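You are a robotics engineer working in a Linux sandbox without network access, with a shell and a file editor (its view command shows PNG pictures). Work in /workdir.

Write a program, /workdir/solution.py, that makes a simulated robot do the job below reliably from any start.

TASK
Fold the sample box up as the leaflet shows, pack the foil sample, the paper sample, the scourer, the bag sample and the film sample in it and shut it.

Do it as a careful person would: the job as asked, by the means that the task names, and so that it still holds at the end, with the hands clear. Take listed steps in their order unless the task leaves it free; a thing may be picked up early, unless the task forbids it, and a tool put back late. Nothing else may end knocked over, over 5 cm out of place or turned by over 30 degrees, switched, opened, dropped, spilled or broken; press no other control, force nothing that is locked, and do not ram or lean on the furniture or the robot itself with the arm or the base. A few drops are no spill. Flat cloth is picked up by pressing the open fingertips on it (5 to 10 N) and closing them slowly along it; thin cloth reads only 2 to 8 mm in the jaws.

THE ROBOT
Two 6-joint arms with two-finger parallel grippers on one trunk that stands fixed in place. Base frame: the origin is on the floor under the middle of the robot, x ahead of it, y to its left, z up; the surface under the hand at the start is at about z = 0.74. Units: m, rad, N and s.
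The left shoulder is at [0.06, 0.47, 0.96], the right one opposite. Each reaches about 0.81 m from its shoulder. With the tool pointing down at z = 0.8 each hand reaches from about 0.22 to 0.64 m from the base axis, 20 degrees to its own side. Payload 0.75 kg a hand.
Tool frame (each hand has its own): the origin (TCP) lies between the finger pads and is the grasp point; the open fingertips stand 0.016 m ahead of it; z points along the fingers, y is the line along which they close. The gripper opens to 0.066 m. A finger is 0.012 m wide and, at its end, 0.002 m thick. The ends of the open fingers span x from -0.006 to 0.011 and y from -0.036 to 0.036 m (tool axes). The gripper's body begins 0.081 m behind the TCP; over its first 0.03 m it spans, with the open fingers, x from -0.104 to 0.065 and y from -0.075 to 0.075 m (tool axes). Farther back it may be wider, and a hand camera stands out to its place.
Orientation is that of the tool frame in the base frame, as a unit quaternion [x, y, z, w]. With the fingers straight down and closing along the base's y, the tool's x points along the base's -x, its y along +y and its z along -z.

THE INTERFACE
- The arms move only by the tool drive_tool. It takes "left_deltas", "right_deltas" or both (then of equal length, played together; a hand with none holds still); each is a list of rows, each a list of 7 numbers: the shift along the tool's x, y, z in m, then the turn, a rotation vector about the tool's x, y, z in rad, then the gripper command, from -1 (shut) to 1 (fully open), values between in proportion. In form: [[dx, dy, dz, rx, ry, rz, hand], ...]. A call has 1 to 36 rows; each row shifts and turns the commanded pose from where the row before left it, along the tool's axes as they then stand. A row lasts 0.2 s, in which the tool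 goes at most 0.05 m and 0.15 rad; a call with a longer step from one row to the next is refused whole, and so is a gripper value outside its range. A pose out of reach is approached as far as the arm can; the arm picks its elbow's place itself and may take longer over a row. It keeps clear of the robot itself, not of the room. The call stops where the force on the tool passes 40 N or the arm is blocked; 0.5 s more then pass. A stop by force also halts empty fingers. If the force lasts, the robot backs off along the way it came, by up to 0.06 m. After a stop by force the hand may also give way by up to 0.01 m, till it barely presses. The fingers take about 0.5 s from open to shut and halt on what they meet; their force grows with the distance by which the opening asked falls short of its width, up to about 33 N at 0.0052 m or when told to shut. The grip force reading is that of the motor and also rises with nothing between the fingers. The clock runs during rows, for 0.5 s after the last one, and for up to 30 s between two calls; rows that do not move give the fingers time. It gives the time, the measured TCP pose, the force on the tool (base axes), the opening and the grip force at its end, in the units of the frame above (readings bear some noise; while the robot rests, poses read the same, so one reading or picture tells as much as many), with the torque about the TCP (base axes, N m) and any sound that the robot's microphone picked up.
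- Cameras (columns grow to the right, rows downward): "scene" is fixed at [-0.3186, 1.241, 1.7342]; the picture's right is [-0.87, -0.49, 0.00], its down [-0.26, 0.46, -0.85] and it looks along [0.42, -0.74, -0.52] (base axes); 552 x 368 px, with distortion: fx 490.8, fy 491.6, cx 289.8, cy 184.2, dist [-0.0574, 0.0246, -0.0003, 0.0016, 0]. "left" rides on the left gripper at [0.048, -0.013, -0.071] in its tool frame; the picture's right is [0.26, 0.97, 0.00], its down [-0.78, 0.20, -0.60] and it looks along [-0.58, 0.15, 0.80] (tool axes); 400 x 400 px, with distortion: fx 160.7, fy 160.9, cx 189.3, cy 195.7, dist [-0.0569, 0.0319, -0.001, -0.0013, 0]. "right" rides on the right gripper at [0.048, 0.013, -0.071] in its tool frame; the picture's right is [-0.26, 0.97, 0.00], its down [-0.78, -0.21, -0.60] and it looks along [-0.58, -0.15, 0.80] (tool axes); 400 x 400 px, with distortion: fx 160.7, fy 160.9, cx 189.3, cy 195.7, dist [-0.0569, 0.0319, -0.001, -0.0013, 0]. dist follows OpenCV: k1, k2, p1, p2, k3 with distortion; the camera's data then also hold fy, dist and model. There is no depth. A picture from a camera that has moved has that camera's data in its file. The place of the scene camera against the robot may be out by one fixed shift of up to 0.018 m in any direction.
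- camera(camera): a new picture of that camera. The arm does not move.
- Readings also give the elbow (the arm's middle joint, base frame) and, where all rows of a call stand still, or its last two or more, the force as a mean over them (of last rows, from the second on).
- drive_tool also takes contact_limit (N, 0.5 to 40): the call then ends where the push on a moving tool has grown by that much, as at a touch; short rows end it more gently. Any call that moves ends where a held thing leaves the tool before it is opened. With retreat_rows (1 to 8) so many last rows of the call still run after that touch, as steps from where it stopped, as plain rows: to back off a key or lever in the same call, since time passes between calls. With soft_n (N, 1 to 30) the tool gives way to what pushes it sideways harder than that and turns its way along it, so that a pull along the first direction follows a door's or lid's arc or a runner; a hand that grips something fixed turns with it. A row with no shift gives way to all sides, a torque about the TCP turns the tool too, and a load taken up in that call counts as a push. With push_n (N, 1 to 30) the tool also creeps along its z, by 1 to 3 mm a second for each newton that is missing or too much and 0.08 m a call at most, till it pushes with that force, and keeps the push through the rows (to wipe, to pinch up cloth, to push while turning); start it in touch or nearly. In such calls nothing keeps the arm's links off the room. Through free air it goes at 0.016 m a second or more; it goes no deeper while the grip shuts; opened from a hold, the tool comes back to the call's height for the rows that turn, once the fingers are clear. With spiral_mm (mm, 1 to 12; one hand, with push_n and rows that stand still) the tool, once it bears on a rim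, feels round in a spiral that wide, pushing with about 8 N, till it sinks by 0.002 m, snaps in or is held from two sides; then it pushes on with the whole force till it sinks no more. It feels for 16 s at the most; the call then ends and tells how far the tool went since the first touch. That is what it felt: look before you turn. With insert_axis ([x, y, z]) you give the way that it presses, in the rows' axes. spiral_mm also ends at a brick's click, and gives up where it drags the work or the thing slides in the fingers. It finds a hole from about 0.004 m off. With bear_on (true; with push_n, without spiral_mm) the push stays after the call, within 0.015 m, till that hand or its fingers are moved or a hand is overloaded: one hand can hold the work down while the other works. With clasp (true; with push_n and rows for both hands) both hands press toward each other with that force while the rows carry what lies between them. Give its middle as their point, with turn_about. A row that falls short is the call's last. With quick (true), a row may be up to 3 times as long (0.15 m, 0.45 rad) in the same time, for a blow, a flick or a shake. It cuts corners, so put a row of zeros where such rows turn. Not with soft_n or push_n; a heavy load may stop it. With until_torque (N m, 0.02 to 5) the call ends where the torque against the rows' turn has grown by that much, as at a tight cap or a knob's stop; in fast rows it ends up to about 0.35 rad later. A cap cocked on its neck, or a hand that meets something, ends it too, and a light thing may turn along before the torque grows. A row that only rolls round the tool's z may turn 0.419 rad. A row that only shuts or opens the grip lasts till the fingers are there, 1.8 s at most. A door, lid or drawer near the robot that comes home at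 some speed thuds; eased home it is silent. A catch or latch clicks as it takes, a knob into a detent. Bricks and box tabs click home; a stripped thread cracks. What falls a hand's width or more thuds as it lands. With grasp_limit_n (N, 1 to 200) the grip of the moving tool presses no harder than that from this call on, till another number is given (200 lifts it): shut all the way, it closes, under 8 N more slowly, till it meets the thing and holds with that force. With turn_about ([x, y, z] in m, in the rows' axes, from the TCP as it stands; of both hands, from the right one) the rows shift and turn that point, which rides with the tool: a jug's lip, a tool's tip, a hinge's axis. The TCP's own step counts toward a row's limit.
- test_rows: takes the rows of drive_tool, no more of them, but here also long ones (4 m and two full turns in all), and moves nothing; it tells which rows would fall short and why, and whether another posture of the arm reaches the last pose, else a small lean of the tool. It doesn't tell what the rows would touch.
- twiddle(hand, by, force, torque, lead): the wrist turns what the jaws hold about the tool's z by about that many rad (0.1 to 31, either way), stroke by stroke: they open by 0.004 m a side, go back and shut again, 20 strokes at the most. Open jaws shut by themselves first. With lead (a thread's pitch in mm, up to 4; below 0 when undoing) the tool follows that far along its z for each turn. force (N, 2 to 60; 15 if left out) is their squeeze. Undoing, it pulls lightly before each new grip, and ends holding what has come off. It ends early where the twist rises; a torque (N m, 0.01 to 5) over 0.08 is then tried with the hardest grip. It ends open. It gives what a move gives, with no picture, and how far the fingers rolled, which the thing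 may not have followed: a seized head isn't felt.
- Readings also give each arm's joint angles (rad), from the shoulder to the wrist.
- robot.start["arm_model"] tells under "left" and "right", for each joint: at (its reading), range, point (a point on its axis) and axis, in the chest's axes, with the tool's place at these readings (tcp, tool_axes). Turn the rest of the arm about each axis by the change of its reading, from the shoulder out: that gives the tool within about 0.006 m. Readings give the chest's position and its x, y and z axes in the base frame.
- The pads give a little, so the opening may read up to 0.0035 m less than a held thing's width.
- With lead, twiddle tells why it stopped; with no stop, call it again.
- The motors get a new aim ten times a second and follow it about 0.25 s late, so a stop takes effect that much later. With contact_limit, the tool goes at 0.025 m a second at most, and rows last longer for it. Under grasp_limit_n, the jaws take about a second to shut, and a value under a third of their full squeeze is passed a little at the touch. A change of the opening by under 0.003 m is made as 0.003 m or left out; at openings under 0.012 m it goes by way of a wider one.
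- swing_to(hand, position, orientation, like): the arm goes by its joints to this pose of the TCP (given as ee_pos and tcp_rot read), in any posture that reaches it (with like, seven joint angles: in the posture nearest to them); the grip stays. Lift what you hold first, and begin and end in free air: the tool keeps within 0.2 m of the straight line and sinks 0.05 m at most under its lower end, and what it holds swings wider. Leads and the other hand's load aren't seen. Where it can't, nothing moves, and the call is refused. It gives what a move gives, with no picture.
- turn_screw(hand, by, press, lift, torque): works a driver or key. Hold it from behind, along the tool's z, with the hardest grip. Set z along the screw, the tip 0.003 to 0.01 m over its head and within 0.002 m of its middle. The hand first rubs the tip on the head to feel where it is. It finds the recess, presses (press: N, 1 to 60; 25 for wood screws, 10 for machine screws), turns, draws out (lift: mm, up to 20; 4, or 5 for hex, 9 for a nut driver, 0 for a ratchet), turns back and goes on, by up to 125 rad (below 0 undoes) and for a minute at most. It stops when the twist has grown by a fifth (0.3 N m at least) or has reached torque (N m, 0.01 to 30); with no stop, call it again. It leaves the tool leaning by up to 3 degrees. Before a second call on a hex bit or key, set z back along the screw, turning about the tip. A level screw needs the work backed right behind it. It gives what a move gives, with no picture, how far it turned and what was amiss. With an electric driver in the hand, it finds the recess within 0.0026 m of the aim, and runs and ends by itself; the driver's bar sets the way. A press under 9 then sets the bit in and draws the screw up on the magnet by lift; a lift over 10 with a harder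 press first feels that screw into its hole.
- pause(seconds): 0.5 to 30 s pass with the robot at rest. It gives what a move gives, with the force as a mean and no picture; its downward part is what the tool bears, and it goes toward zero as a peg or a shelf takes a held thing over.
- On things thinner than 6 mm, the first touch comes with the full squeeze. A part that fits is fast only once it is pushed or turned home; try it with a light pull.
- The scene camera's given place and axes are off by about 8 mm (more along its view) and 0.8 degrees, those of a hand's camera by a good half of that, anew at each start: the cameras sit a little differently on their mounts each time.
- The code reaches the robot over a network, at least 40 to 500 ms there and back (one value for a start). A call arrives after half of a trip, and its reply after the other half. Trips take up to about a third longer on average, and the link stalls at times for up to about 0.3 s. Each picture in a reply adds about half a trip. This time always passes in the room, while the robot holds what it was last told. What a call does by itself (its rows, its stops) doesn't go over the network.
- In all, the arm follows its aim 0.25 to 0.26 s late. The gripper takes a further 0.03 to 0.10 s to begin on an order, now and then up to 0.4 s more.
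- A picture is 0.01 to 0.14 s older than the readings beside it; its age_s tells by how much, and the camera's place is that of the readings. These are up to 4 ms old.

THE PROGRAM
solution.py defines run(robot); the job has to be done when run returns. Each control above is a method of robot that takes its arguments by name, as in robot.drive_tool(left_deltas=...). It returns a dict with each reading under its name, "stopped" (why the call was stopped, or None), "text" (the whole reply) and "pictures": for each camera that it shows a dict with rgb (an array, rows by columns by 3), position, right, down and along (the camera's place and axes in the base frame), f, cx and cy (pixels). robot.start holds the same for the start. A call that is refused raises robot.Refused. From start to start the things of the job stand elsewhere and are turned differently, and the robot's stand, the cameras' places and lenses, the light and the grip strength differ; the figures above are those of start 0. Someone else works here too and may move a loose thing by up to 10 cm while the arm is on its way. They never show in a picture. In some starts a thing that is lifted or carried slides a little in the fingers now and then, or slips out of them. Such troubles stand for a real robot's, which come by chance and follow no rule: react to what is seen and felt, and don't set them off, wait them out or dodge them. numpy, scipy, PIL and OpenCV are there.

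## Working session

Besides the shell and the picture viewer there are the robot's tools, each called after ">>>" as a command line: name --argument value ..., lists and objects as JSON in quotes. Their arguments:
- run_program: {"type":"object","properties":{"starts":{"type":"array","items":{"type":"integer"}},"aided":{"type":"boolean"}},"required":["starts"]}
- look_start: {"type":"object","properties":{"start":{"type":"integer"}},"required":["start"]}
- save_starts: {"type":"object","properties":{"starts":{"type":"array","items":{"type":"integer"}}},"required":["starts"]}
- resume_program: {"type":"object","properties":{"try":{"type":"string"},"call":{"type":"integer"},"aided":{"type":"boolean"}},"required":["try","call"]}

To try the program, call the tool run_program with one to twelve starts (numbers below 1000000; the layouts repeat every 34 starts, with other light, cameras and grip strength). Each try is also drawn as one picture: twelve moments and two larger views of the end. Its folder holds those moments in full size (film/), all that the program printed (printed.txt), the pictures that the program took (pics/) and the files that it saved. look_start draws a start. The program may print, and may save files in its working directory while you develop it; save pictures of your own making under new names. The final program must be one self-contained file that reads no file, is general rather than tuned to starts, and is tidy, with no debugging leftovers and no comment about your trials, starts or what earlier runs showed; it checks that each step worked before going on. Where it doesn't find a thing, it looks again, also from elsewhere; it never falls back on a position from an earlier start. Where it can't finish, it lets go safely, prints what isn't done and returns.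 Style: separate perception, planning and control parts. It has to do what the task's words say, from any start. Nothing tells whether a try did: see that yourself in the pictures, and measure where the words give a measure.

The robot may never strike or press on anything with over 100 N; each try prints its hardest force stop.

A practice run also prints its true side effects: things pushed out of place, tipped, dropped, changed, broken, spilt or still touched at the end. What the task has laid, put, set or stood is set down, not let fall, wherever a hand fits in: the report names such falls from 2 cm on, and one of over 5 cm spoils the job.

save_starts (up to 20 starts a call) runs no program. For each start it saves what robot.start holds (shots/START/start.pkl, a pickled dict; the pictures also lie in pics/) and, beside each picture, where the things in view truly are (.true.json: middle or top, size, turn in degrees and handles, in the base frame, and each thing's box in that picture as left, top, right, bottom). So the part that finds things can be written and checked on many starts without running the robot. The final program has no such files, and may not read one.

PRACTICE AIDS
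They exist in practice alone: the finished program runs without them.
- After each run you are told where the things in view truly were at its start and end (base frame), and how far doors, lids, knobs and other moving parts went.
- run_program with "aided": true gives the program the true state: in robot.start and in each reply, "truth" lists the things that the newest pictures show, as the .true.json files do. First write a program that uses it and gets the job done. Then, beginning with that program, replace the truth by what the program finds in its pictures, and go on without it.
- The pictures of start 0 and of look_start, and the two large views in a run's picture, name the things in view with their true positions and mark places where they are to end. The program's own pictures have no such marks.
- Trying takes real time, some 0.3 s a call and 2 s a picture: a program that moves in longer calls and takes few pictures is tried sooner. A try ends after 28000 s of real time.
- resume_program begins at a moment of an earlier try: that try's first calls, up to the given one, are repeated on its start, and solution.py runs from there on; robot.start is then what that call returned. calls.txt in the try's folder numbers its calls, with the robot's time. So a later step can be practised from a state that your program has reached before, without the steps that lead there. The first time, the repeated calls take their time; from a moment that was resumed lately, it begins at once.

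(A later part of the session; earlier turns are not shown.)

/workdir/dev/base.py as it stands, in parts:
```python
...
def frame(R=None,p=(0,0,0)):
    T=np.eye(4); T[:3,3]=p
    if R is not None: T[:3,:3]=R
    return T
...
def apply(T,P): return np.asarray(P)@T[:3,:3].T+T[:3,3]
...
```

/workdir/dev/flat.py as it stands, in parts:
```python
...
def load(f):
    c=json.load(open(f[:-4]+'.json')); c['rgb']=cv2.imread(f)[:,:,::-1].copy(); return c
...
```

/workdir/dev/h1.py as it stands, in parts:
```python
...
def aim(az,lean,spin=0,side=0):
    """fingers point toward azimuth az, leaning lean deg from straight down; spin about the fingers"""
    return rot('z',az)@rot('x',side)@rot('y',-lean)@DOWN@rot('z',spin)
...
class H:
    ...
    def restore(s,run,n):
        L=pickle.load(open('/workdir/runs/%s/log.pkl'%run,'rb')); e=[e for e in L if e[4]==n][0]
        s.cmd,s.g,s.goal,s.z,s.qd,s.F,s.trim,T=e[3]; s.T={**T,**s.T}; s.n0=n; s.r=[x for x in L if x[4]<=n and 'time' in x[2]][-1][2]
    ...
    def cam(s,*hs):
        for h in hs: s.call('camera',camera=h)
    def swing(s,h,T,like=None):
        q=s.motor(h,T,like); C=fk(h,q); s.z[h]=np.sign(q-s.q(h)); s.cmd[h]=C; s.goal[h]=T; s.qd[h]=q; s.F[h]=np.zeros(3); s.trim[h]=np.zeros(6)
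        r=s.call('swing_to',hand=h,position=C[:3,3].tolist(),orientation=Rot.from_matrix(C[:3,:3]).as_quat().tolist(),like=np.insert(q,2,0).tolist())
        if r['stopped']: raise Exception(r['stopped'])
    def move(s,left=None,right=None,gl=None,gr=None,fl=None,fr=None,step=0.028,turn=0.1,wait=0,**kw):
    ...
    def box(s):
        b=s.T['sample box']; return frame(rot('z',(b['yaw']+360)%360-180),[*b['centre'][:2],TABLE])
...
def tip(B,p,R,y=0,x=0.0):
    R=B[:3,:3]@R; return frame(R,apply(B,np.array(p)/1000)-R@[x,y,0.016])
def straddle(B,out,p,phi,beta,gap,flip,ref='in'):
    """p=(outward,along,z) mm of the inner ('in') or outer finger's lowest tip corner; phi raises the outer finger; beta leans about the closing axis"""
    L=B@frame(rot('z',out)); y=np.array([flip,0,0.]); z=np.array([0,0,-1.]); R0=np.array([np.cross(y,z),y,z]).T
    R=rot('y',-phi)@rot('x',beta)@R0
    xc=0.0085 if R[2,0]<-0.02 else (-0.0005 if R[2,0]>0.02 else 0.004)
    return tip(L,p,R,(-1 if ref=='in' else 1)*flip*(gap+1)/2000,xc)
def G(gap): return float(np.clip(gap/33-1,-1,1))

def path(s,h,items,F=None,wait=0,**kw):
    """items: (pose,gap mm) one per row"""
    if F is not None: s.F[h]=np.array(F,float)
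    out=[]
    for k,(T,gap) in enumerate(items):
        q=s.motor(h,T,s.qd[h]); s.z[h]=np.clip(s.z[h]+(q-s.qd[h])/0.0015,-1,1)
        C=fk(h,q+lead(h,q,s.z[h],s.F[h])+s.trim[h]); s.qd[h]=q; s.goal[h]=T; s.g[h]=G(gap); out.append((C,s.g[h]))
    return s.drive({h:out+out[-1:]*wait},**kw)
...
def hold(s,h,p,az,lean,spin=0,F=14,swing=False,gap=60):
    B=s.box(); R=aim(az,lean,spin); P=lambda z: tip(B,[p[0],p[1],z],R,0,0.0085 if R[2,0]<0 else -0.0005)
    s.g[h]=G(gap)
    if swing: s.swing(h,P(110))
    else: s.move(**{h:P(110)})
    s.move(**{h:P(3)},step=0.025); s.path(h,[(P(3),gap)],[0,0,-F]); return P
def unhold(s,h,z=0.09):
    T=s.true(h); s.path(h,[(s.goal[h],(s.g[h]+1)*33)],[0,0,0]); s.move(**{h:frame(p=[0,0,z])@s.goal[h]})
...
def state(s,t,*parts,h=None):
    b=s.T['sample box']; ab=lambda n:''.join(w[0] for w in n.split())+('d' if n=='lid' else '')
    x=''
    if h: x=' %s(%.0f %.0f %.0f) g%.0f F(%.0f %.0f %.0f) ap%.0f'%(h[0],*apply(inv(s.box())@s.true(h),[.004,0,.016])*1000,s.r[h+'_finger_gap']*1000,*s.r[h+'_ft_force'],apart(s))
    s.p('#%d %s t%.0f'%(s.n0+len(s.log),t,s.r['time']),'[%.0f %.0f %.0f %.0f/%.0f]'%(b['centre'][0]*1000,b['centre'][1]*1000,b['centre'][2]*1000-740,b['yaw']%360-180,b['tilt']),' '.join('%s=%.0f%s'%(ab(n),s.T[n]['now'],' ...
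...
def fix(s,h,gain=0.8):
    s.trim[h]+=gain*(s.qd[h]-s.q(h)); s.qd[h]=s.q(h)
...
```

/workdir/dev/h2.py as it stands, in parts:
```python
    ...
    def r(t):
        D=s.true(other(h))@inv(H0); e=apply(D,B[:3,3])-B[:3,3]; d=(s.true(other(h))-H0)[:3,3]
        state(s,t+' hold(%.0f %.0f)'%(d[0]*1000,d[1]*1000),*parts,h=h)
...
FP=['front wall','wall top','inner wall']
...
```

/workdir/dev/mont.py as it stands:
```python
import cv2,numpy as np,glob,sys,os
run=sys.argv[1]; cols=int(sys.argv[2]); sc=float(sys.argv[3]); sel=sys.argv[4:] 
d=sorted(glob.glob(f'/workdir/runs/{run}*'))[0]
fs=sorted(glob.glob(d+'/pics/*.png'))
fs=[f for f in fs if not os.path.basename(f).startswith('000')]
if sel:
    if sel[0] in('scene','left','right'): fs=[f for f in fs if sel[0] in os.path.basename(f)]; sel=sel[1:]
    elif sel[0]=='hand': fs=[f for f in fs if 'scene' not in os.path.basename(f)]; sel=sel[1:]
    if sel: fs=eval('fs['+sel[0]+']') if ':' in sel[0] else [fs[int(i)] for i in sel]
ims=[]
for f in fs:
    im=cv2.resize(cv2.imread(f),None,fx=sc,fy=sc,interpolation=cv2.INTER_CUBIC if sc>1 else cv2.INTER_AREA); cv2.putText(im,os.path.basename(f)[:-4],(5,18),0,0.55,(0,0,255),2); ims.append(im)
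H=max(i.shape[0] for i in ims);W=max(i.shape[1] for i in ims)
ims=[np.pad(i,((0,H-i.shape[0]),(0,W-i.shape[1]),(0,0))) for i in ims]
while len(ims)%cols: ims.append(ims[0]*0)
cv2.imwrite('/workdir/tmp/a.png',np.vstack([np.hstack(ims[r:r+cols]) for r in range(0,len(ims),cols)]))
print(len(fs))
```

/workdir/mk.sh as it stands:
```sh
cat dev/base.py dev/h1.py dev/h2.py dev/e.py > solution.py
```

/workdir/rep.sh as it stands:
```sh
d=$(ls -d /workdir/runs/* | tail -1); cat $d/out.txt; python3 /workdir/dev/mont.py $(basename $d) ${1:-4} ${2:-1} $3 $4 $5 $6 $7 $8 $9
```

```bash
cd /workdir; cat > dev/lastdefs.py <<'E'
import ast,sys
src=open('/workdir/dev/h2.py').read(); t=ast.parse(src); L=src.split('\n'); d={}
for n in t.body:
    name=n.name if isinstance(n,ast.FunctionDef) else ast.unparse(n)[:12]
    d[name]='\n'.join(L[n.lineno-1:n.end_lineno])
print(list(d))
for k in sys.argv[1:]: print(d[k])
E
python3 dev/lastdefs.py lift sweep twist ftip sweep_iw hoist stand tuck; grep -n "^FP\|^RP" dev/h2.py; sed -n '/^def exp(s)/,$p' runs/078_start8/solution.py 2>/dev/null; ls runs/078_start8
```

```text
['lift', 'other', 'sweep', 'roll', "FP = ['front", 'sweep_iw', "RP = FP + ['", 'mid', 'hoist', 'twist', 'tuck', 'stand', 'sweep_wt', 'ftip', 'seat']
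def lift(s,h,out,hinge,w,along,flip,parts,lim=8,press=22,clear=3,top=30,swing=True,phi0=-2.8,a=None):
    B=s.box(); a=67-clear-w if a is None else a; s.trim[h]*=0; g0=a+w+clear-1; g=a+w-14
    def P(z,phi,gap=a+w): return straddle(B,out,[hinge-a,along,z],phi,0,gap,flip)
    s.g[h]=G(g0)
    if swing: s.swing(h,P(100,phi0,g0))
    land(s,h,lambda z:P(z,phi0,g0),(20,9,3))
    s.path(h,[(P(3,phi0,g0),g0)],[0,0,-press])
    ya=lambda: apply(inv(s.box()@frame(rot('z',out)))@s.true(h),[0.004,-flip*(s.r[h+'_finger_gap']+.002)/2,.016])[0]*1000-hinge
    log=['A%.1f'%ya()]
    s.path(h,[(P(3,phi0),g)],wait=4,grasp_limit_n=lim*.65)
    for i in range(2):
        if s.r[h+'_grasp_force']<2.5: s.path(h,[(P(3,phi0),g)],wait=2)
    log+=['g%.1f/%.0f A%.1f'%(s.r[h+'_finger_gap']*1000,s.r[h+'_grasp_force'],ya())]
    for ps in ((-1,1,3,5,7.5,10,12.5,15),np.arange(18,min(top,30)+.1,3),np.arange(33,top+.1,3)):
        if not len(ps): continue
        s.path(h,[(P(3+2*np.sin(np.radians(max(p,0))),p),g) for p in ps],np.array([0,0,-press]),grasp_limit_n=lim); last=ps[-1]
        log.append('%g: g%.1f/%.0f A%.1f %s F%.0f'%(ps[-1],s.r[h+'_finger_gap']*1000,s.r[h+'_grasp_force'],ya(),'/'.join('%.0f'%s.T[n]['now'] for n in parts),np.linalg.norm(s.r[h+'_ft_force'])))
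        if s.r[h+'_finger_gap']*1000<g+2: break
    s.path(h,[(P(6,last),g),(P(10,last),g),(P(14,last),66),(P(20,last),66),(P(30,last),66)],[0,0,0]); s.move(**{h:P(60,0)}); state(s,' | '.join(log),*parts)
def sweep(s,h,out,hinge,w,along,beta,flip,parts,phi=-5,pre=5,goal=144,swing=False,n=4):
    B=s.box(); th=np.radians(s.T[parts[0]]['now']); s.trim[h]*=0; s.g[h]=1; k=w/55.4; L=B@frame(rot('z',out))
    def Q(u,z,phi=phi): return straddle(B,out,[hinge+u,along,z],phi,beta,66,flip,'out')
    def angle():
        T=s.true(h); p=apply(inv(L)@T,[0.004,np.sign(T[:3,1]@L[:3,0])*.0335,.016])*1000; u,z=p[0]-hinge,p[2]-1.5
        return np.degrees(np.arctan2(z,u)+np.arcsin(2.5/np.hypot(u,z)))
    r=lambda t: state(s,t+' a%.0f'%angle(),*parts,h=h)
    z0=max(w*np.sin(th)-13,2)
    if swing: s.swing(h,Q(w+8,80))
    else: s.move(**{h:Q(w+8,70)})
    land(s,h,lambda z:Q(w+8,z),(25,z0))
    s.move(**{h:[Q(w*np.cos(th)-pre,z0)]+[Q(w*np.cos(t)-pre,max(z0,min(w*np.sin(t)-13,30*k))) for t in np.radians([25,35,45,60]) if t>th]},step=0.008); r('60')
    fix(s,h,0.6); s.move(**{h:[Q(0,32*k),Q(-20*k,37*k),Q(-33*k,30*k)]},step=0.015); r('140')
    for i in range(n):
        if angle()>goal-2.5: break
        fix(s,h); t=np.radians(goal-3); s.move(**{h:Q(44*k*np.cos(t),44*k*np.sin(t)+1.5)},step=0.01); r('end')
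    s.trim[h]*=0; s.move(**{h:[Q(-22*k,42*k),Q(8,44*k),Q(14,85)]},step=0.025); r('off')
def twist(s,h,sx,sy,part,side,rad=42,z=38,top=160,lean=12,swing=True):
    B=s.box(); s.trim[h]*=0; r=lambda t: state(s,t,part,side,h=h)
    a0=s.T[part]['now']; t0=np.radians(s.T[side]['now'])
    D=lambda a: np.array([-sx*np.sin(np.radians(a)),sy*np.cos(np.radians(a)),0])
    def Q(a,z,flip,u=0,a1=-15):
        d=D(max(a,a1)); c,n=np.cos(np.radians(lean)),np.sin(np.radians(lean)); zz=np.array([0,0,-c])+n*d; x=flip*(c*d+[0,0,n]); R=np.array([x,np.cross(zz,x),zz]).T
        return tip(B,np.array([sx*(109+u),sy*85.6,z])+rad*D(a),R,0,0.004)
    def worst(flip):
        qs=[ik(h,inv(s.base(h))@Q(a,z,flip)) for a in np.linspace(a0,top,20)]
        if any(q is None for q in qs): return -1
        q6=np.unwrap([q[5] for q in qs]); return 3.054-np.abs(q6-s.cal[h][5]).max()
    flip=1 if worst(1)>0.1 else -1; s.p('flip',flip,round(worst(1),2),round(worst(-1),2))
    u=z*np.cos(t0); s.g[h]=G(40)
    if swing: s.swing(h,Q(a0,90,flip,u))
    else: s.move(**{h:Q(a0,90,flip,u)})
    land(s,h,lambda zz:Q(a0,zz,flip,u),(62,z))
    s.path(h,[(Q(a0,z,flip,u),0)],wait=3,grasp_limit_n=30); r('grip')
    for a1,a2 in ((a0,120),(120,top)):
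        s.move(**{h:[Q(a,z,flip) for a in np.linspace(a1,a2,int((a2-a1)/7.5)+2)[1:]]},turn=0.14); r('%d'%a2)
        fix(s,h,0.5)
    s.move(**{h:[Q(a,z,flip) for a in np.linspace(top,90,10)[1:]]},turn=0.14)
    s.trim[h]*=0; s.path(h,[(Q(90,z,flip),30)],wait=2); s.move(**{h:Q(90,90,flip)}); r('off')
def ftip(s,h,k):
    return apply(inv(s.box())@s.true(h),[0.004,k*(s.r[h+'_finger_gap']+.001)/2,.016])*1000
def sweep_iw(s,h='left',X=0,pre=10):
    B=s.box(); th=np.radians(sum(s.T[p]['now'] for p in FP)); s.trim[h]*=0; s.g[h]=1; w=52.7
    def Q(u,z,phi=-5): return straddle(B,90,[151+u,X,z],phi,0,66,1,'out')
    r=lambda t: state(s,t,*FP,h=h)
    z0=max(w*np.sin(th)-11,2)
    s.move(**{h:Q(w+8,70)})
    land(s,h,lambda z:Q(w+8,z),(25,z0))
    A=lambda t: Q(w*np.cos(np.radians(t))-pre,max(z0,w*np.sin(np.radians(t))-9))
    s.move(**{h:[Q(w*np.cos(th)-pre+2,z0)]+[A(t) for t in (25,35,45,55,65) if t>np.degrees(th)]+[Q(-2,38,5),Q(-14,35,14),Q(-24,28,14)]},step=0.008); r('120')
    s.trim[h]*=0; s.move(**{h:[Q(-10,40,5),Q(20,40),Q(28,75)]},step=0.025); r('off')
def hoist(s,h='left',X=0,top=58,L=62,d0=32):
    B=s.box(); s.trim[h]*=0; r=lambda t: state(s,t,*FP,h=h); e0=sum(s.T[p]['now'] for p in FP)
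    def Q(f,e,d=d0):
        f,ee=np.radians(f),np.radians(e); return mid(B,89+L*np.cos(f)+d*np.cos(ee),X,1.5+L*np.sin(f)+d*np.sin(ee),e-90)
    s.g[h]=G(44); s.move(**{h:Q(0,e0,76)}); s.move(**{h:Q(0,e0,d0+6)}); fix(s,h); s.path(h,[(Q(0,e0),0)],wait=5,grasp_limit_n=12); r('grip')
    s.move(**{h:[Q(f,e0+f*.8) for f in np.linspace(0,top,6)[1:]]},step=0.015); r('up')
    s.path(h,[(Q(top*.5,e0+top*.5),0),(Q(top*.5,e0+top*.5),66)],wait=2); s.move(**{h:Q(top*.4,e0+top*.4,76)}); r('off')
def stand(s,h='left',X=0,L=63,swing=False):
    B=s.box(); r=lambda t: state(s,t+' B%s'%np.round(ftip(s,h,1)[1:]),*RP,h=h)
    Q=lambda y,z,phi=-12,g=66: straddle(B,90,[y,X,z],phi,0,g,1,'out')
    f=s.T['front wall']['now']; s.trim[h]*=0; s.g[h]=1
    def W(a,pre=4,b=11):
        a=np.radians(a); C=np.array([89+L*np.cos(a)+1.5*np.sin(a),1.5+L*np.sin(a)-1.5*np.cos(a)])
        return C[0]-b*min(0.21,1/np.tan(a))-pre,max(C[1]-b,2)
    y0,z0=W(f,-12)
    s.move(left=Q(y0+18,95)); s.move(left=[Q(y0+14,z0+30),Q(y0,z0)]); fix(s,h)
    s.move(left=[Q(*W(a,p),ph) for a,p,ph in ((f,3,-12),(35,5,-12),(48,6,-16),(60,7,-26),(72,7,-38)) if a>=f],step=0.008); r('72')
    for i in range(3):
        fix(s,h,.8); s.move(left=[Q(96,53,-50)],step=0.006); r('85')
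        if ftip(s,h,1)[1]<99: break
def tuck(s,h='left',X=0,R=45):
    B=s.box(); r=lambda t: state(s,t+' f%.0f B%s'%(s.r[h+'_grasp_force'],np.round(ftip(s,h,1)[1:])),*RP,h=h)
    def Q(d,zb,cy=89,cz=63.5,less=0,dy=0):
        d=np.radians(d); A=np.array([cy-R*np.cos(d)-1.5*np.sin(d),cz-R*np.sin(d)+1.5*np.cos(d)]); v=np.array([90.5,zb])-A
        g=np.hypot(*v); phi=np.degrees(np.arctan2(v[1],v[0]))
        return straddle(B,90,[91.5+dy,X,zb],min(phi,3),0,g,1,'out'),max(g-less,0)
    s.path(h,[Q(d,z,dy=5) for d,z in ((-38,53),(-28,51),(-18,48),(-8,43))],[0,0,-4],grasp_limit_n=60); r('A0')
    fix(s,h,.8); s.path(h,[Q(0,37,dy=5),Q(10,30,dy=4),Q(20,23,dy=3),Q(28,17,88,63,dy=3)]); r('A1')
    fix(s,h,.6); s.path(h,[Q(35,13,87.5,63,dy=2),Q(42,13,87,62.5,2,dy=2),Q(50,13,86.5,62,3,dy=1)],wait=1); r('A2')
    s.path(h,[Q(57,13,86,61.5,4),Q(65,13,85,60.5,5),Q(72,13,84,59.5,6),Q(80,13,83,58,8),Q(90,13,82.3,57,10)],wait=4); r('A4')
86:FP=['front wall','wall top','inner wall']
117:RP=FP+['left side','right side','left front ear','right front ear']
def exp(s):
    s.restore('076_start8',173); s.cam('scene'); B=s.box()
    h='right'; r=lambda t: state(s,t+' f%.0f/%.1f'%(s.r['left_grasp_force'],s.r['left_finger_gap']*1000),*FP,h=h)
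    R=aim(86,80,0); P=lambda z: tip(B,[-69,94,z],R,0,0.0085); s.g[h]=-1; s.trim[h]*=0
    s.swing(h,frame(p=[-0.02,-0.05,0.03])@P(100)); land(s,h,P,(85,70,64)); r('on')
    s.path('left',[(s.goal['left'],9)],[0,0,-6],wait=3,grasp_limit_n=200); r('pinch')
    for F in (8,14,20,25,30):
        s.path(h,[(P(60),0)],[0,0,-F],wait=2); r('F%d'%F)
        if 'click' in s.r['text']: break
    else:
        for i in range(3):
            s.path('left',[(frame(p=[0,0,-.002])@s.goal['left'],9)],[0,0,-10],wait=2); r('down %.0f'%ftip(s,'left',1)[2])
            if 'click' in s.r['text']: break
    s.path('left',[(s.goal['left'],20)],[0,0,0],wait=3); r('open')
    s.path(h,[(frame(p=[0,0,.02])@s.goal[h],0)],[0,0,0],wait=2); r('off')
calls.txt
film
film.png
log.pkl
out.txt
pics
printed.txt
solution.py
```

```bash
cd /workdir; ls start0/pics; python3 -c "
import pickle
L=pickle.load(open('runs/079_start8/log.pkl','rb'))
T=L[-1][3][-1]
for k,v in T.items(): print(k,v)
" | cut -c1-330
```

```text
000_left.json
000_left.png
000_right.json
000_right.png
000_scene.json
000_scene.png
sample box {'name': 'sample box', 'centre': [0.417, 0.028, 0.741], 'size': [0.218, 0.178, 0.003], 'yaw': 179.0, 'tilt': 0, 'foot_top_z': [0.74, 0.743]}
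foil sample {'name': 'foil sample', 'centre': [0.352, 0.297, 0.751], 'size': [0.14, 0.034, 0.022], 'yaw': -5.0, 'tilt': 0, 'foot_top_z': [0.74, 0.762]}
inside {'name': 'sample box inside', 'top': [0.417, 0.026, 0.743], 'size': [0.191, 0.141], 'yaw': 179.0}
paper sample {'name': 'paper sample', 'centre': [0.37, 0.386, 0.751], 'size': [0.14, 0.034, 0.022], 'yaw': -163.0, 'tilt': 0, 'foot_top_z': [0.74, 0.762]}
scourer {'name': 'scourer', 'centre': [0.618, -0.522, 0.751], 'size': [0.07, 0.042, 0.022], 'yaw': 153.0, 'tilt': 0, 'foot_top_z': [0.74, 0.762]}
bag sample {'name': 'bag sample', 'centre': [0.338, -0.469, 0.753], 'size': [0.135, 0.026, 0.026], 'yaw': 20.0, 'tilt': 75, 'foot_top_z': [0.737, 0.769]}
film sample {'name': 'film sample', 'centre': [0.549, -0.414, 0.753], 'size': [0.135, 0.026, 0.026], 'yaw': 32.0, 'tilt': 90, 'foot_top_z': [0.74, 0.766]}
lid flap {'name': 'sample box lid flap', 'centre': [0.413, -0.285, 0.765], 'handles': [[0.413, -0.285, 0.78]], 'moves': 'turns', 'axis': [-1.0, 0.01, 0.0], 'pivot': [0.413, -0.284, 0.741], 'now': 88.6, 'shut_open': [90.0, 0.0]}
lid {'name': 'sample box lid', 'centre': [0.414, -0.2, 0.741], 'moves': 'turns', 'axis': [-1.0, 0.01, 0.0], 'pivot': [0.415, -0.116, 0.741], 'now': 0.0, 'shut_open': [90.0, 0.0]}
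left lid wing {'name': 'sample box left lid wing', 'centre': [0.519, -0.205, 0.763], 'handles': [[0.52, -0.218, 0.78]], 'moves': 'turns', 'axis': [-0.01, -1.0, 0.0], 'pivot': [0.519, -0.202, 0.741], 'now': 88.5, 'shut_open': [90.0, 0.0]}
right lid wing {'name': 'sample box right lid wing', 'centre': [0.311, -0.202, 0.763], 'handles': [[0.311, -0.216, 0.78]], 'moves': 'turns', 'axis': [0.01, 1.0, 0.0], 'pivot': [0.31, -0.199, 0.741], 'now': 92.8, 'shut_open': [90.0, 0.0]}
right side {'name': 'sample box right side', 'centre': [0.308, 0.029, 0.769], 'moves': 'turns', 'axis': [0.01, 1.0, 0.0], 'pivot': [0.308, 0.029, 0.741], 'now': 89.1, 'shut_open': [90.0, 0.0]}
right front ear {'name': 'sample box right front ear', 'centre': [0.34, 0.116, 0.769], 'handles': [[0.362, 0.116, 0.766]], 'moves': 'turns', 'axis': [0.01, 0.0, -1.0], 'pivot': [0.31, 0.116, 0.77], 'now': 89.6, 'shut_open': [90.0, 0.0]}
back wall {'name': 'sample box back wall', 'centre': [0.416, -0.089, 0.741], 'moves': 'turns', 'axis': [-1.0, 0.01, 0.0], 'pivot': [0.416, -0.061, 0.741], 'now': -0.0, 'shut_open': [90.0, 0.0]}
front wall {'name': 'sample box front wall', 'centre': [0.42, 0.118, 0.769], 'moves': 'turns', 'axis': [1.0, -0.02, 0.0], 'pivot': [0.42, 0.118, 0.741], 'now': 89.5, 'shut_open': [90.0, 0.0]}
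right back ear {'name': 'sample box right back ear', 'centre': [0.336, -0.061, 0.769], 'handles': [[0.358, -0.064, 0.766]], 'moves': 'turns', 'axis': [-0.01, 0.0, 1.0], 'pivot': [0.307, -0.056, 0.77], 'now': 82.3, 'shut_open': [90.0, 0.0]}
wall top {'name': 'sample box wall top', 'centre': [0.418, 0.115, 0.797], 'moves': 'turns', 'axis': [1.0, -0.01, 0.0], 'pivot': [0.418, 0.118, 0.796], 'now': 88.4, 'shut_open': [90.0, 0.0]}
inner wall {'name': 'sample box inner wall', 'centre': [0.42, 0.111, 0.77], 'handles': [[0.42, 0.111, 0.75]], 'moves': 'turns', 'axis': [1.0, -0.02, 0.0], 'pivot': [0.42, 0.112, 0.797], 'now': 90.9, 'shut_open': [90.0, 0.0]}
left front ear {'name': 'sample box left front ear', 'centre': [0.5, 0.114, 0.769], 'handles': [[0.477, 0.114, 0.759]], 'moves': 'turns', 'axis': [0.01, 0.0, 1.0], 'pivot': [0.529, 0.113, 0.77], 'now': 89.6, 'shut_open': [90.0, 0.0]}
left side {'name': 'sample box left side', 'centre': [0.527, 0.026, 0.769], 'moves': 'turns', 'axis': [-0.01, -1.0, 0.0], 'pivot': [0.526, 0.026, 0.741], 'now': 89.1, 'shut_open': [90.0, 0.0]}
left back ear {'name': 'sample box left back ear', 'centre': [0.497, -0.066, 0.769], 'handles': [[0.475, -0.071, 0.759]], 'moves': 'turns', 'axis': [-0.01, 0.0, -1.0], 'pivot': [0.526, -0.059, 0.77], 'now': 76.0, 'shut_open': [90.0, 0.0]}
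```

```bash
cd /workdir; cat >> dev/h2.py <<'E'
LP=['back wall','lid','lid flap','left lid wing','right lid wing']
def yz(a): return np.array([-np.cos(np.radians(a)),np.sin(np.radians(a))])
def hoist_lid(s,h='right',X=-50,top=56,k=0.65):
    B=s.box(); s.trim[h]*=0; r=lambda t: state(s,t,*LP,h=h)
    def Q(a,d=30):
        p=np.array([-89,1.5])+55*yz(a*.85)+168*yz(a*1.05)+d*yz(90+a*k)
        R=straddle(B,-90,[0,0,0],a*k,0,0,-1)[:3,:3]
        return frame(R,apply(B,np.r_[X,p]/1000))
    s.g[h]=G(44); s.move(**{h:Q(0,85)}); s.move(**{h:Q(0,40)}); fix(s,h); s.path(h,[(Q(0,34),0)],wait=5,grasp_limit_n=12); r('grip')
    for a0,a1 in ((0,top/2),(top/2,top)):
        s.move(**{h:[Q(a,34) for a in np.linspace(a0,a1,4)[1:]]},step=0.025); r('up')
    s.move(**{h:[Q(a,34) for a in np.linspace(top,top*.5,3)[1:]]}); s.path(h,[(Q(top*.5,34),50)],wait=2); s.move(**{h:Q(top*.5,90)}); r('off')
def push(s,h,R,y,z,X=0,B=None):
    return tip(B,[X,y,z],R,0,0.004)
E
cat > dev/e.py <<'E'
def exp(s):
    s.restore('079_start8',257); s.cam('scene'); h='right'; r=lambda t: state(s,t,*LP,h=h)
    unhold(s,'left'); hold(s,'left',(0,10),-80,30,spin=90,F=20,gap=2)
    hoist_lid(s); s.cam('scene')
    B=s.box(); R=aim(80,62,180); s.g[h]=-1
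    a=s.T['back wall']['now']
    def P(a,rad=195): return tip(B,np.r_[0,np.array([-89,1.5])+rad*yz(a)],R,0,0.004)
    s.move(right=frame(p=[0,-0.06,0.06])@s.goal[h])
    s.swing(h,frame(p=[0,-0.06,0.1])@P(10)); s.move(right=[frame(p=[0,-0.05,0.015])@P(10),P(10)]); r('under')
    for a0,a1 in ((10,40),(40,70),(70,90),(90,100)):
        s.move(right=[P(a) for a in np.linspace(a0,a1,4)[1:]]); r('%d'%a1)
    s.cam('scene')
    s.move(right=[P(a) for a in np.linspace(100,30,6)[1:]]); r('back'); s.cam('scene')
E
sh mk.sh; python3 dev/dry.py 079_start8 257; cat tmp/dry/out.txt; cat dev/dry.py
```

```text
dry ok 33
#266 grip t10 [417 28 1 -1/0] bw=-0 ld=0 lf=89 llw=88 rlw=93 r(-44 -308 32) g60 F(-2 -1 -8) ap221
#267 up t12 [417 28 1 -1/0] bw=-0 ld=0 lf=89 llw=88 rlw=93 r(-53 -278 125) g60 F(-2 -1 -8) ap175
#268 up t14 [417 28 1 -1/0] bw=-0 ld=0 lf=89 llw=88 rlw=93 r(-55 -202 203) g60 F(-2 -1 -8) ap124
#271 off t18 [417 28 1 -1/0] bw=-0 ld=0 lf=89 llw=88 rlw=93 r(-53 -260 192) g50 F(-2 -1 -8) ap197
#275 under t24 [417 28 1 -1/0] bw=-0 ld=0 lf=89 llw=88 rlw=93 r(6 -279 39) g0 F(-2 -1 -8) ap281
#276 40 t26 [417 28 1 -1/0] bw=-0 ld=0 lf=89 llw=88 rlw=93 r(7 -236 145) g0 F(-2 -1 -8) ap225
#277 70 t28 [417 28 1 -1/0] bw=-0 ld=0 lf=89 llw=88 rlw=93 r(4 -153 206) g0 F(-2 -1 -8) ap160
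#278 90 t29 [417 28 1 -1/0] bw=-0 ld=0 lf=89 llw=88 rlw=93 r(3 -86 203) g0 F(-2 -1 -8) ap103
#279 100 t30 [417 28 1 -1/0] bw=-0 ld=0 lf=89 llw=88 rlw=93 r(2 -52 201) g0 F(-2 -1 -8) ap77
#281 back t33 [417 28 1 -1/0] bw=-0 ld=0 lf=89 llw=88 rlw=93 r(0 -258 101) g0 F(-2 -1 -8) ap247
"""dry run of solution.py on a kinematic mock: python3 dev/dry.py X Y YAW  (or RUN CALL to take the state from a log)"""
import sys,json,pickle,os,copy
src=open('/workdir/solution.py').read(); os.makedirs('/workdir/tmp/dry',exist_ok=True); os.chdir('/workdir/tmp/dry'); exec(src)
class Mock:
    class Refused(Exception): pass
    def __init__(s):
        st=pickle.load(open('/workdir/shots/8/start.pkl','rb')); T={}
        for k in ('scene','left','right'):
            for t in json.load(open(f'/workdir/shots/8/pics/000_{k}.true.json'))['things']: T[t['name']]=t
        if len(sys.argv)==4: T['sample box']['centre']=[float(sys.argv[1]),float(sys.argv[2]),.741]; T['sample box']['yaw']=float(sys.argv[3])-180
        else:
            L=pickle.load(open('/workdir/runs/%s/log.pkl'%sys.argv[1],'rb')); n=int(sys.argv[2]); e=[e for e in L if e[4]==n][0]; st={**st,**[x for x in L if x[4]<=n and 'time' in x[2]][-1][2]}
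            T.update({t['name']:t for t in e[3][7].values()})
        for n in ['front wall','wall top','inner wall','back wall','lid','lid flap']+[a+b for a in ('left ','right ') for b in ('side','front ear','back ear','lid wing')]: T.setdefault('sample box '+n,dict(name='sample box '+n,now=0))
        st['truth']=list(T.values()); s.start=st; s.r=dict(st); s.cmd={h:pose(st,h) for h in SIGN}; s.q={h:joints(st,h) for h in SIGN}; s.t=0; s.minap=9
    def put(s,h):
        q=ik(h,s.cmd[h],s.q[h])
        if q is None or margin(q)<0: print('MOCK out of reach',h,s.cmd[h][:3,3]); return
        s.q[h]=q; s.r[h+'_joint angles']=np.insert(q,2,0); s.r[h+'_ee_pos']=s.cmd[h][:3,3]; s.r[h+'_tcp_rot']=Rot.from_matrix(s.cmd[h][:3,:3]).as_quat()
    def rep(s): return {**s.r,'stopped':None,'text':'','time':s.t,'pictures':{}}
    def drive_tool(s,left_deltas=None,right_deltas=None,**k):
        for h,rows in (('left',left_deltas),('right',right_deltas)):
            for r in rows or []:
                q0=s.q[h]; s.cmd[h]=s.cmd[h]@frame(expm(r[3:6]),r[:3]); s.put(h)
                if np.abs(s.q[h]-q0).max()>0.45: print('MOCK jump',h,np.round(s.q[h]-q0,2),np.round(s.q[h],2))
                s.r[h+'_finger_gap']=0.06 if 'grasp_limit_n' in k or (r[6]<-.99 and s.r[h+'_finger_gap']==0.06) else (r[6]+1)*.033
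        s.t+=0.5+0.2*len(left_deltas or right_deltas); return s.rep()
    def swing_to(s,hand,position,orientation,like=None):
        s.cmd[hand]=frame(Rot.from_quat(orientation).as_matrix(),position)
        if like: s.q[hand]=np.delete(np.array(like),2)
        s.put(hand); s.t+=2; return s.rep()
    def camera(s,camera): return s.rep()
    def pause(s,seconds): return s.rep()
m=Mock(); run(m); print('dry ok',round(m.t))
```

```bash
cd /workdir; sed -i 's/aim(80,62,180)/aim(80,60,0)/' dev/e.py; sh mk.sh; python3 dev/dry.py 079_start8 257
```

```text
dry ok 33
```

>>> resume_program --try "runs/079_start8" --call 257 --aided true

```text
start 8: the program ran to its end; ended at 506 s after 25 calls; force stops 0; side effects: trial box is still touched; trial box flap is still touched; picture: runs/080_start8/film.png
truly, at the start (base frame, m): sample box middle [0.435, 0.021, 0.741], turned -179.0 degrees; foil sample middle [0.352, 0.297, 0.751], turned -5.0 degrees; sample box inside top [0.435, 0.019, 0.743], turned -179.0 degrees; paper sample middle [0.37, 0.386, 0.751], turned -163.0 degrees; scourer middle [0.618, -0.522, 0.751], turned 153.0 degrees; bag sample middle [0.338, -0.469, 0.753], turned 20.0 degrees; film sample middle [0.549, -0.414, 0.753], turned 32.0 degrees; sample box lid flap middle [0.439, -0.315, 0.741], turned to 0.0 degrees (shut 90.0, open 0.0); sample box lid middle [0.437, -0.208, 0.741], turned to 0.0 degrees (shut 90.0, open 0.0); sample box left lid wing middle [0.563, -0.21, 0.741], turned to 0.0 degrees (shut 90.0, open 0.0); sample box right lid wing middle [0.311, -0.213, 0.741], turned to 0.0 degrees (shut 90.0, open 0.0); sample box right side middle [0.298, 0.019, 0.741], turned to 0.0 degrees (shut 90.0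, open 0.0); sample box right front ear middle [0.297, 0.134, 0.741], turned to -0.0 degrees (shut 90.0, open 0.0); sample box back wall middle [0.436, -0.096, 0.741], turned to -0.0 degrees (shut 90.0, open 0.0); sample box front wall middle [0.433, 0.137, 0.741], turned to -0.0 degrees (shut 90.0, open 0.0); sample box right back ear middle [0.3, -0.096, 0.741], turned to 0.0 degrees (shut 90.0, open 0.0)
truly, at the end (base frame, m): sample box middle [0.418, 0.025, 0.741], turned 179.0 degrees; foil sample middle [0.352, 0.297, 0.751], turned -5.0 degrees; sample box inside top [0.417, 0.023, 0.743], turned 179.0 degrees; paper sample middle [0.37, 0.386, 0.751], turned -163.0 degrees; scourer middle [0.618, -0.522, 0.751], turned 153.0 degrees; bag sample middle [0.338, -0.469, 0.753], turned 20.0 degrees; film sample middle [0.549, -0.414, 0.753], turned 32.0 degrees; sample box lid flap middle [0.41, -0.271, 0.823], turned to 83.0 degrees (shut 90.0, open 0.0); sample box inner wall middle [0.419, 0.107, 0.77], turned to 97.3 degrees (shut 90.0, open 0.0); sample box front wall middle [0.42, 0.114, 0.769], turned to 89.5 degrees (shut 90.0, open 0.0); sample box wall top middle [0.42, 0.111, 0.797], turned to 81.9 degrees (shut 90.0, open 0.0); sample box lid middle [0.412, -0.198, 0.771], turned to 19.8 degrees (shut 90.0, open 0.0); sample box right side middle [0.308, 0.027, 0.769], turned to 89.1 degrees (shut 90.0, open 0.0); sample box left side middle [0.527, 0.022, 0.769], turned to 88.7 degrees (shut 90.0, open 0.0); sample box right lid wing middle [0.309, -0.191, 0.792], turned to 92.8 degrees (shut 90.0, open 0.0); sample box left lid wing middle [0.517, -0.196, 0.792], turned to 88.5 degrees (shut 90.0, open 0.0)
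truly, parts that move: sample box lid flap turns from 90 (shut) to 0 (open) degrees: 0 at the start, 0 to 171.2 on the way, 83 at the end; sample box lid turns from 90 (shut) to 0 (open) degrees: 0 at the start, 0 to 68.6 on the way, 19.8 at the end; sample box left lid wing turns from 90 (shut) to 0 (open) degrees: 0 at the start, 0 to 171.5 on the way, 88.5 at the end; sample box right lid wing turns from 90 (shut) to 0 (open) degrees: 0 at the start, 0 to 172 on the way, 92.8 at the end; sample box right side turns from 90 (shut) to 0 (open) degrees: 0 at the start, 0 to 89.2 on the way, 89.1 at the end; sample box right front ear turns from 90 (shut) to 0 (open) degrees: -0 at the start, -0 to 89.6 on the way, 89.6 at the end; sample box back wall turns from 90 (shut) to 0 (open) degrees: -0 at the start, -0 to 1.1 on the way, 0.5 at the end; sample box front wall turns from 90 (shut) to 0 (open) degrees: -0 at the start, -0 to 89.5 on the way, 89.5 at the end
```

```bash
cd /workdir; sh rep.sh 2 1.2
```

```text
#266 grip t477 [419 25 1 -1/0] bw=-0? ld=-0 lf=89 llw=88? rlw=93 r(-51 -312 19) g13 F(-9 -5 5) ap225
#267 up t479 [419 25 1 -1/0] bw=-0? ld=17 lf=76 llw=88? rlw=93 r(-52 -280 120) g2 F(-9 -9 -2) ap179
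#268 up t482 [418 24 3 -2/1] bw=-0? ld=46 lf=59 llw=88? rlw=93 r(-50 -202 190) g2 F(-14 -17 -12) ap118
#271 off t487 [418 25 1 -1/0] bw=1 ld=14? lf=74 llw=88? rlw=93? r(-52 -263 175) g50 F(-0 -1 -8) ap189
#275 under t494 [418 25 1 -1/0] bw=1? ld=19 lf=75 llw=88? rlw=93 r(-0 -281 36) g0 F(-11 -2 8) ap283
#276 40 t497 [418 25 1 -1/0] bw=1? ld=36 lf=75 llw=88? rlw=93 r(1 -239 125) g0 F(-2 -3 -10) ap230
#277 70 t499 [418 25 1 -1/0] bw=1? ld=69 lf=75 llw=88? rlw=93? r(1 -156 183) g0 F(-2 -3 -9) ap157
#278 90 t500 [418 25 1 -1/0] bw=0 ld=69? lf=75? llw=88? rlw=93? r(-1 -89 195) g0 F(-12 -9 1) ap104
#279 100 t502 [418 25 1 -1/0] bw=0 ld=69? lf=75? llw=88? rlw=93? r(-1 -56 191) g0 F(-12 -11 2) ap76
#281 back t505 [418 25 1 -1/0] bw=0? ld=20 lf=83 llw=88? rlw=93 r(-1 -257 100) g0 F(4 2 5) ap248
4
```

View /workdir/tmp/a.png

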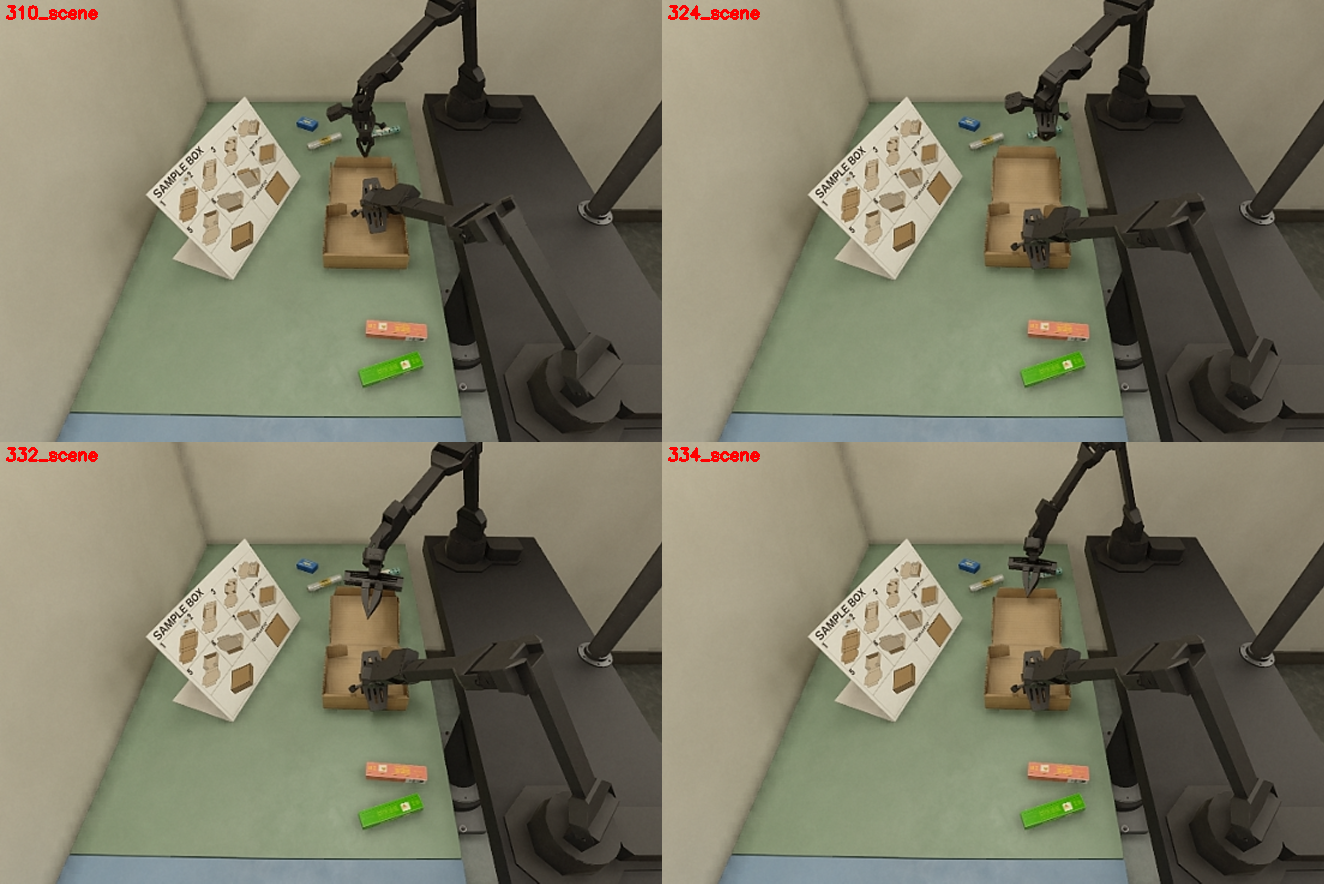

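```bash
cd /workdir; cat >> dev/h2.py <<'E'
def hoist_wing(s,h='right',top=62,S=52,D=28,g0=20,g1=26):
    B=s.box(); s.trim[h]*=0; r=lambda t: (s.cam('scene'),state(s,t,*LP,h=h))
    def Q(a,d=D,x=0):
        p=np.array([-89,1.5])+(55+S)*yz(a)+d*yz(90+a)
        R=aim(90,g0+(g1-g0)*a/top-a,0)
        return frame(B[:3,:3]@R,apply(B,np.r_[-104.4+x,p]/1000))
    s.g[h]=G(36); s.swing(h,Q(0,110)); s.move(**{h:Q(0,72)}); fix(s,h); s.move(**{h:Q(0,D+3)}); fix(s,h); s.path(h,[(Q(0),0)],wait=7,grasp_limit_n=12); r('grip')
    for a0,a1 in ((0,top/2),(top/2,top)):
        s.move(**{h:[Q(a) for a in np.linspace(a0,a1,4)[1:]]},step=0.025); r('up'); fix(s,h,.6)
    s.trim[h]*=0; s.move(**{h:[Q(a) for a in np.linspace(top,top*.35,3)[1:]]}); s.path(h,[(Q(top*.35),36)],wait=2); s.move(**{h:Q(top*.35,110)}); r('off')
E
cat > dev/e.py <<'E'
def exp(s):
    s.restore('079_start8',257); s.cam('scene'); h='right'; r=lambda t: (s.cam('scene'),state(s,t,*LP,h=h))
    unhold(s,'left'); hold(s,'left',(0,0),-80,24,spin=90,F=20,gap=2); state(s,'hold',*FP)
    hoist_wing(s)
    B=s.box(); R=aim(80,60,0); s.g[h]=-1
    def P(a,rad=185): return tip(B,np.r_[0,np.array([-89,1.5])+rad*yz(a)],R,0,0.004)
    s.move(right=frame(p=[0,-0.16,0.06])@s.goal[h])
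    s.swing(h,frame(p=[0,-0.09,0.1])@P(8)); s.move(right=[frame(p=[0,-0.07,0.02])@P(8),P(8)]); r('under')
    for a0,a1 in ((8,40),(40,70),(70,90),(90,100)):
        s.move(right=[P(a) for a in np.linspace(a0,a1,4)[1:]]); r('%d'%a1)
    s.move(right=[P(a) for a in np.linspace(100,20,6)[1:]]); r('back'); state(s,'end',*FP)
E
sh mk.sh; python3 dev/dry.py 079_start8 257; cat tmp/dry/out.txt
```

```text
dry ok 36
#263 hold t6 [417 28 1 -1/0] fw=90 wt=88 iw=91
#268 grip t13 [417 28 1 -1/0] bw=-0 ld=0 lf=89 llw=88 rlw=93 r(-105 -192 14) g60 F(-2 -1 -8) ap117
#270 up t14 [417 28 1 -1/0] bw=-0 ld=0 lf=89 llw=88 rlw=93 r(-102 -169 69) g60 F(-2 -1 -8) ap49
#272 up t16 [417 28 1 -1/0] bw=-0 ld=0 lf=89 llw=88 rlw=93 r(-104 -127 101) g60 F(-2 -1 -8) ap-35
#276 off t21 [417 28 1 -1/0] bw=-0 ld=0 lf=89 llw=88 rlw=93 r(-102 -145 148) g36 F(-2 -1 -8) ap112
#280 under t27 [417 28 1 -1/0] bw=-0 ld=0 lf=89 llw=88 rlw=93 r(6 -270 31) g0 F(-2 -1 -8) ap254
#282 40 t29 [417 28 1 -1/0] bw=-0 ld=0 lf=89 llw=88 rlw=93 r(7 -228 139) g0 F(-2 -1 -8) ap196
#284 70 t31 [417 28 1 -1/0] bw=-0 ld=0 lf=89 llw=88 rlw=93 r(4 -149 197) g0 F(-2 -1 -8) ap135
#286 90 t32 [417 28 1 -1/0] bw=-0 ld=0 lf=89 llw=88 rlw=93 r(2 -86 193) g0 F(-2 -1 -8) ap81
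#288 100 t33 [417 28 1 -1/0] bw=-0 ld=0 lf=89 llw=88 rlw=93 r(2 -54 190) g0 F(-2 -1 -8) ap59
#290 back t36 [417 28 1 -1/0] bw=-0 ld=0 lf=89 llw=88 rlw=93 r(0 -263 67) g0 F(-2 -1 -8) ap236
#290 end t36 [417 28 1 -1/0] fw=90 wt=88 iw=91
```

>>> resume_program --try "runs/079_start8" --call 257 --aided true

```text
start 8: the program ran to its end; ended at 486 s after 17 calls; force stops 1, the hardest at 40 N; side effects: trial box is still touched; trial box right dust is still touched; picture: runs/081_start8/film.png
truly, at the start (base frame, m): sample box middle [0.435, 0.021, 0.741], turned -179.0 degrees; foil sample middle [0.352, 0.297, 0.751], turned -5.0 degrees; sample box inside top [0.435, 0.019, 0.743], turned -179.0 degrees; paper sample middle [0.37, 0.386, 0.751], turned -163.0 degrees; scourer middle [0.618, -0.522, 0.751], turned 153.0 degrees; bag sample middle [0.338, -0.469, 0.753], turned 20.0 degrees; film sample middle [0.549, -0.414, 0.753], turned 32.0 degrees; sample box lid flap middle [0.439, -0.315, 0.741], turned to 0.0 degrees (shut 90.0, open 0.0); sample box lid middle [0.437, -0.208, 0.741], turned to 0.0 degrees (shut 90.0, open 0.0); sample box left lid wing middle [0.563, -0.21, 0.741], turned to 0.0 degrees (shut 90.0, open 0.0); sample box right lid wing middle [0.311, -0.213, 0.741], turned to 0.0 degrees (shut 90.0, open 0.0); sample box right side middle [0.298, 0.019, 0.741], turned to 0.0 degrees (shut 90.0, open 0.0); sample box right front ear middle [0.297, 0.134, 0.741], turned to -0.0 degrees (shut 90.0, open 0.0); sample box back wall middle [0.436, -0.096, 0.741], turned to -0.0 degrees (shut 90.0, open 0.0); sample box front wall middle [0.433, 0.137, 0.741], turned to -0.0 degrees (shut 90.0, open 0.0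); sample box right back ear middle [0.3, -0.096, 0.741], turned to 0.0 degrees (shut 90.0, open 0.0)
truly, at the end (base frame, m): sample box middle [0.422, 0.034, 0.749], turned 178.0 degrees; foil sample middle [0.352, 0.297, 0.751], turned -5.0 degrees; sample box inside top [0.422, 0.033, 0.75], turned 178.0 degrees; paper sample middle [0.37, 0.386, 0.751], turned -163.0 degrees; scourer middle [0.618, -0.522, 0.751], turned 153.0 degrees; bag sample middle [0.338, -0.469, 0.753], turned 20.0 degrees; film sample middle [0.549, -0.414, 0.753], turned 32.0 degrees; sample box right lid wing middle [0.313, -0.13, 0.865], turned to 89.4 degrees (shut 90.0, open 0.0); sample box right back ear middle [0.339, -0.05, 0.784], turned to 82.5 degrees (shut 90.0, open 0.0); sample box inner wall middle [0.424, 0.119, 0.772], turned to 105.5 degrees (shut 90.0, open 0.0); sample box front wall middle [0.425, 0.125, 0.769], turned to 89.7 degrees (shut 90.0, open 0.0); sample box wall top middle [0.425, 0.124, 0.798], turned to 73.5 degrees (shut 90.0, open 0.0); sample box right side middle [0.313, 0.04, 0.776], turned to 88.9 degrees (shut 90.0, open 0.0); sample box lid middle [0.417, -0.149, 0.851], turned to 32.5 degrees (shut 90.0, open 0.0); sample box back wall middle [0.419, -0.079, 0.768], turned to 20.6 degrees (shut 90.0, open 0.0); sample box left side middle [0.532, 0.034, 0.776], turned to 88.3 degrees (shut 90.0, open 0.0)
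truly, parts that move: sample box lid flap turns from 90 (shut) to 0 (open) degrees: 0 at the start, 0 to 88.7 on the way, 88.5 at the end; sample box lid turns from 90 (shut) to 0 (open) degrees: 0 at the start, 0 to 34.2 on the way, 32.5 at the end; sample box left lid wing turns from 90 (shut) to 0 (open) degrees: 0 at the start, 0 to 88.5 on the way, 88.5 at the end; sample box right lid wing turns from 90 (shut) to 0 (open) degrees: 0 at the start, 0 to 92.8 on the way, 89.4 at the end; sample box right side turns from 90 (shut) to 0 (open) degrees: 0 at the start, 0 to 89.1 on the way, 88.9 at the end; sample box right front ear turns from 90 (shut) to 0 (open) degrees: -0 at the start, -0 to -0 on the way, -0 at the end; sample box back wall turns from 90 (shut) to 0 (open) degrees: -0 at the start, -0 to 21.4 on the way, 20.6 at the end; sample box front wall turns from 90 (shut) to 0 (open) degrees: -0 at the start, -0 to 89.7 on the way, 89.7 at the end
```

```bash
cd /workdir; sh rep.sh 4 0.8
```

```text
#263 hold t472 [418 26 1 -1/0] fw=90 wt=88 iw=91?
#268 grip t480 [418 26 1 -1/0] bw=-0 ld=0 lf=89 llw=88? rlw=90 r(-104 -191 13) g2 F(-10 -9 5) ap118
#270 up t483 [418 26 3 -1/1] bw=19 ld=12 lf=89 llw=88? rlw=89 r(-105 -175 57) g2 F(-8 -14 -7) ap48
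STOP stopped in row 7 (right hand): the force on the tool passed  []
EXC force
6
```

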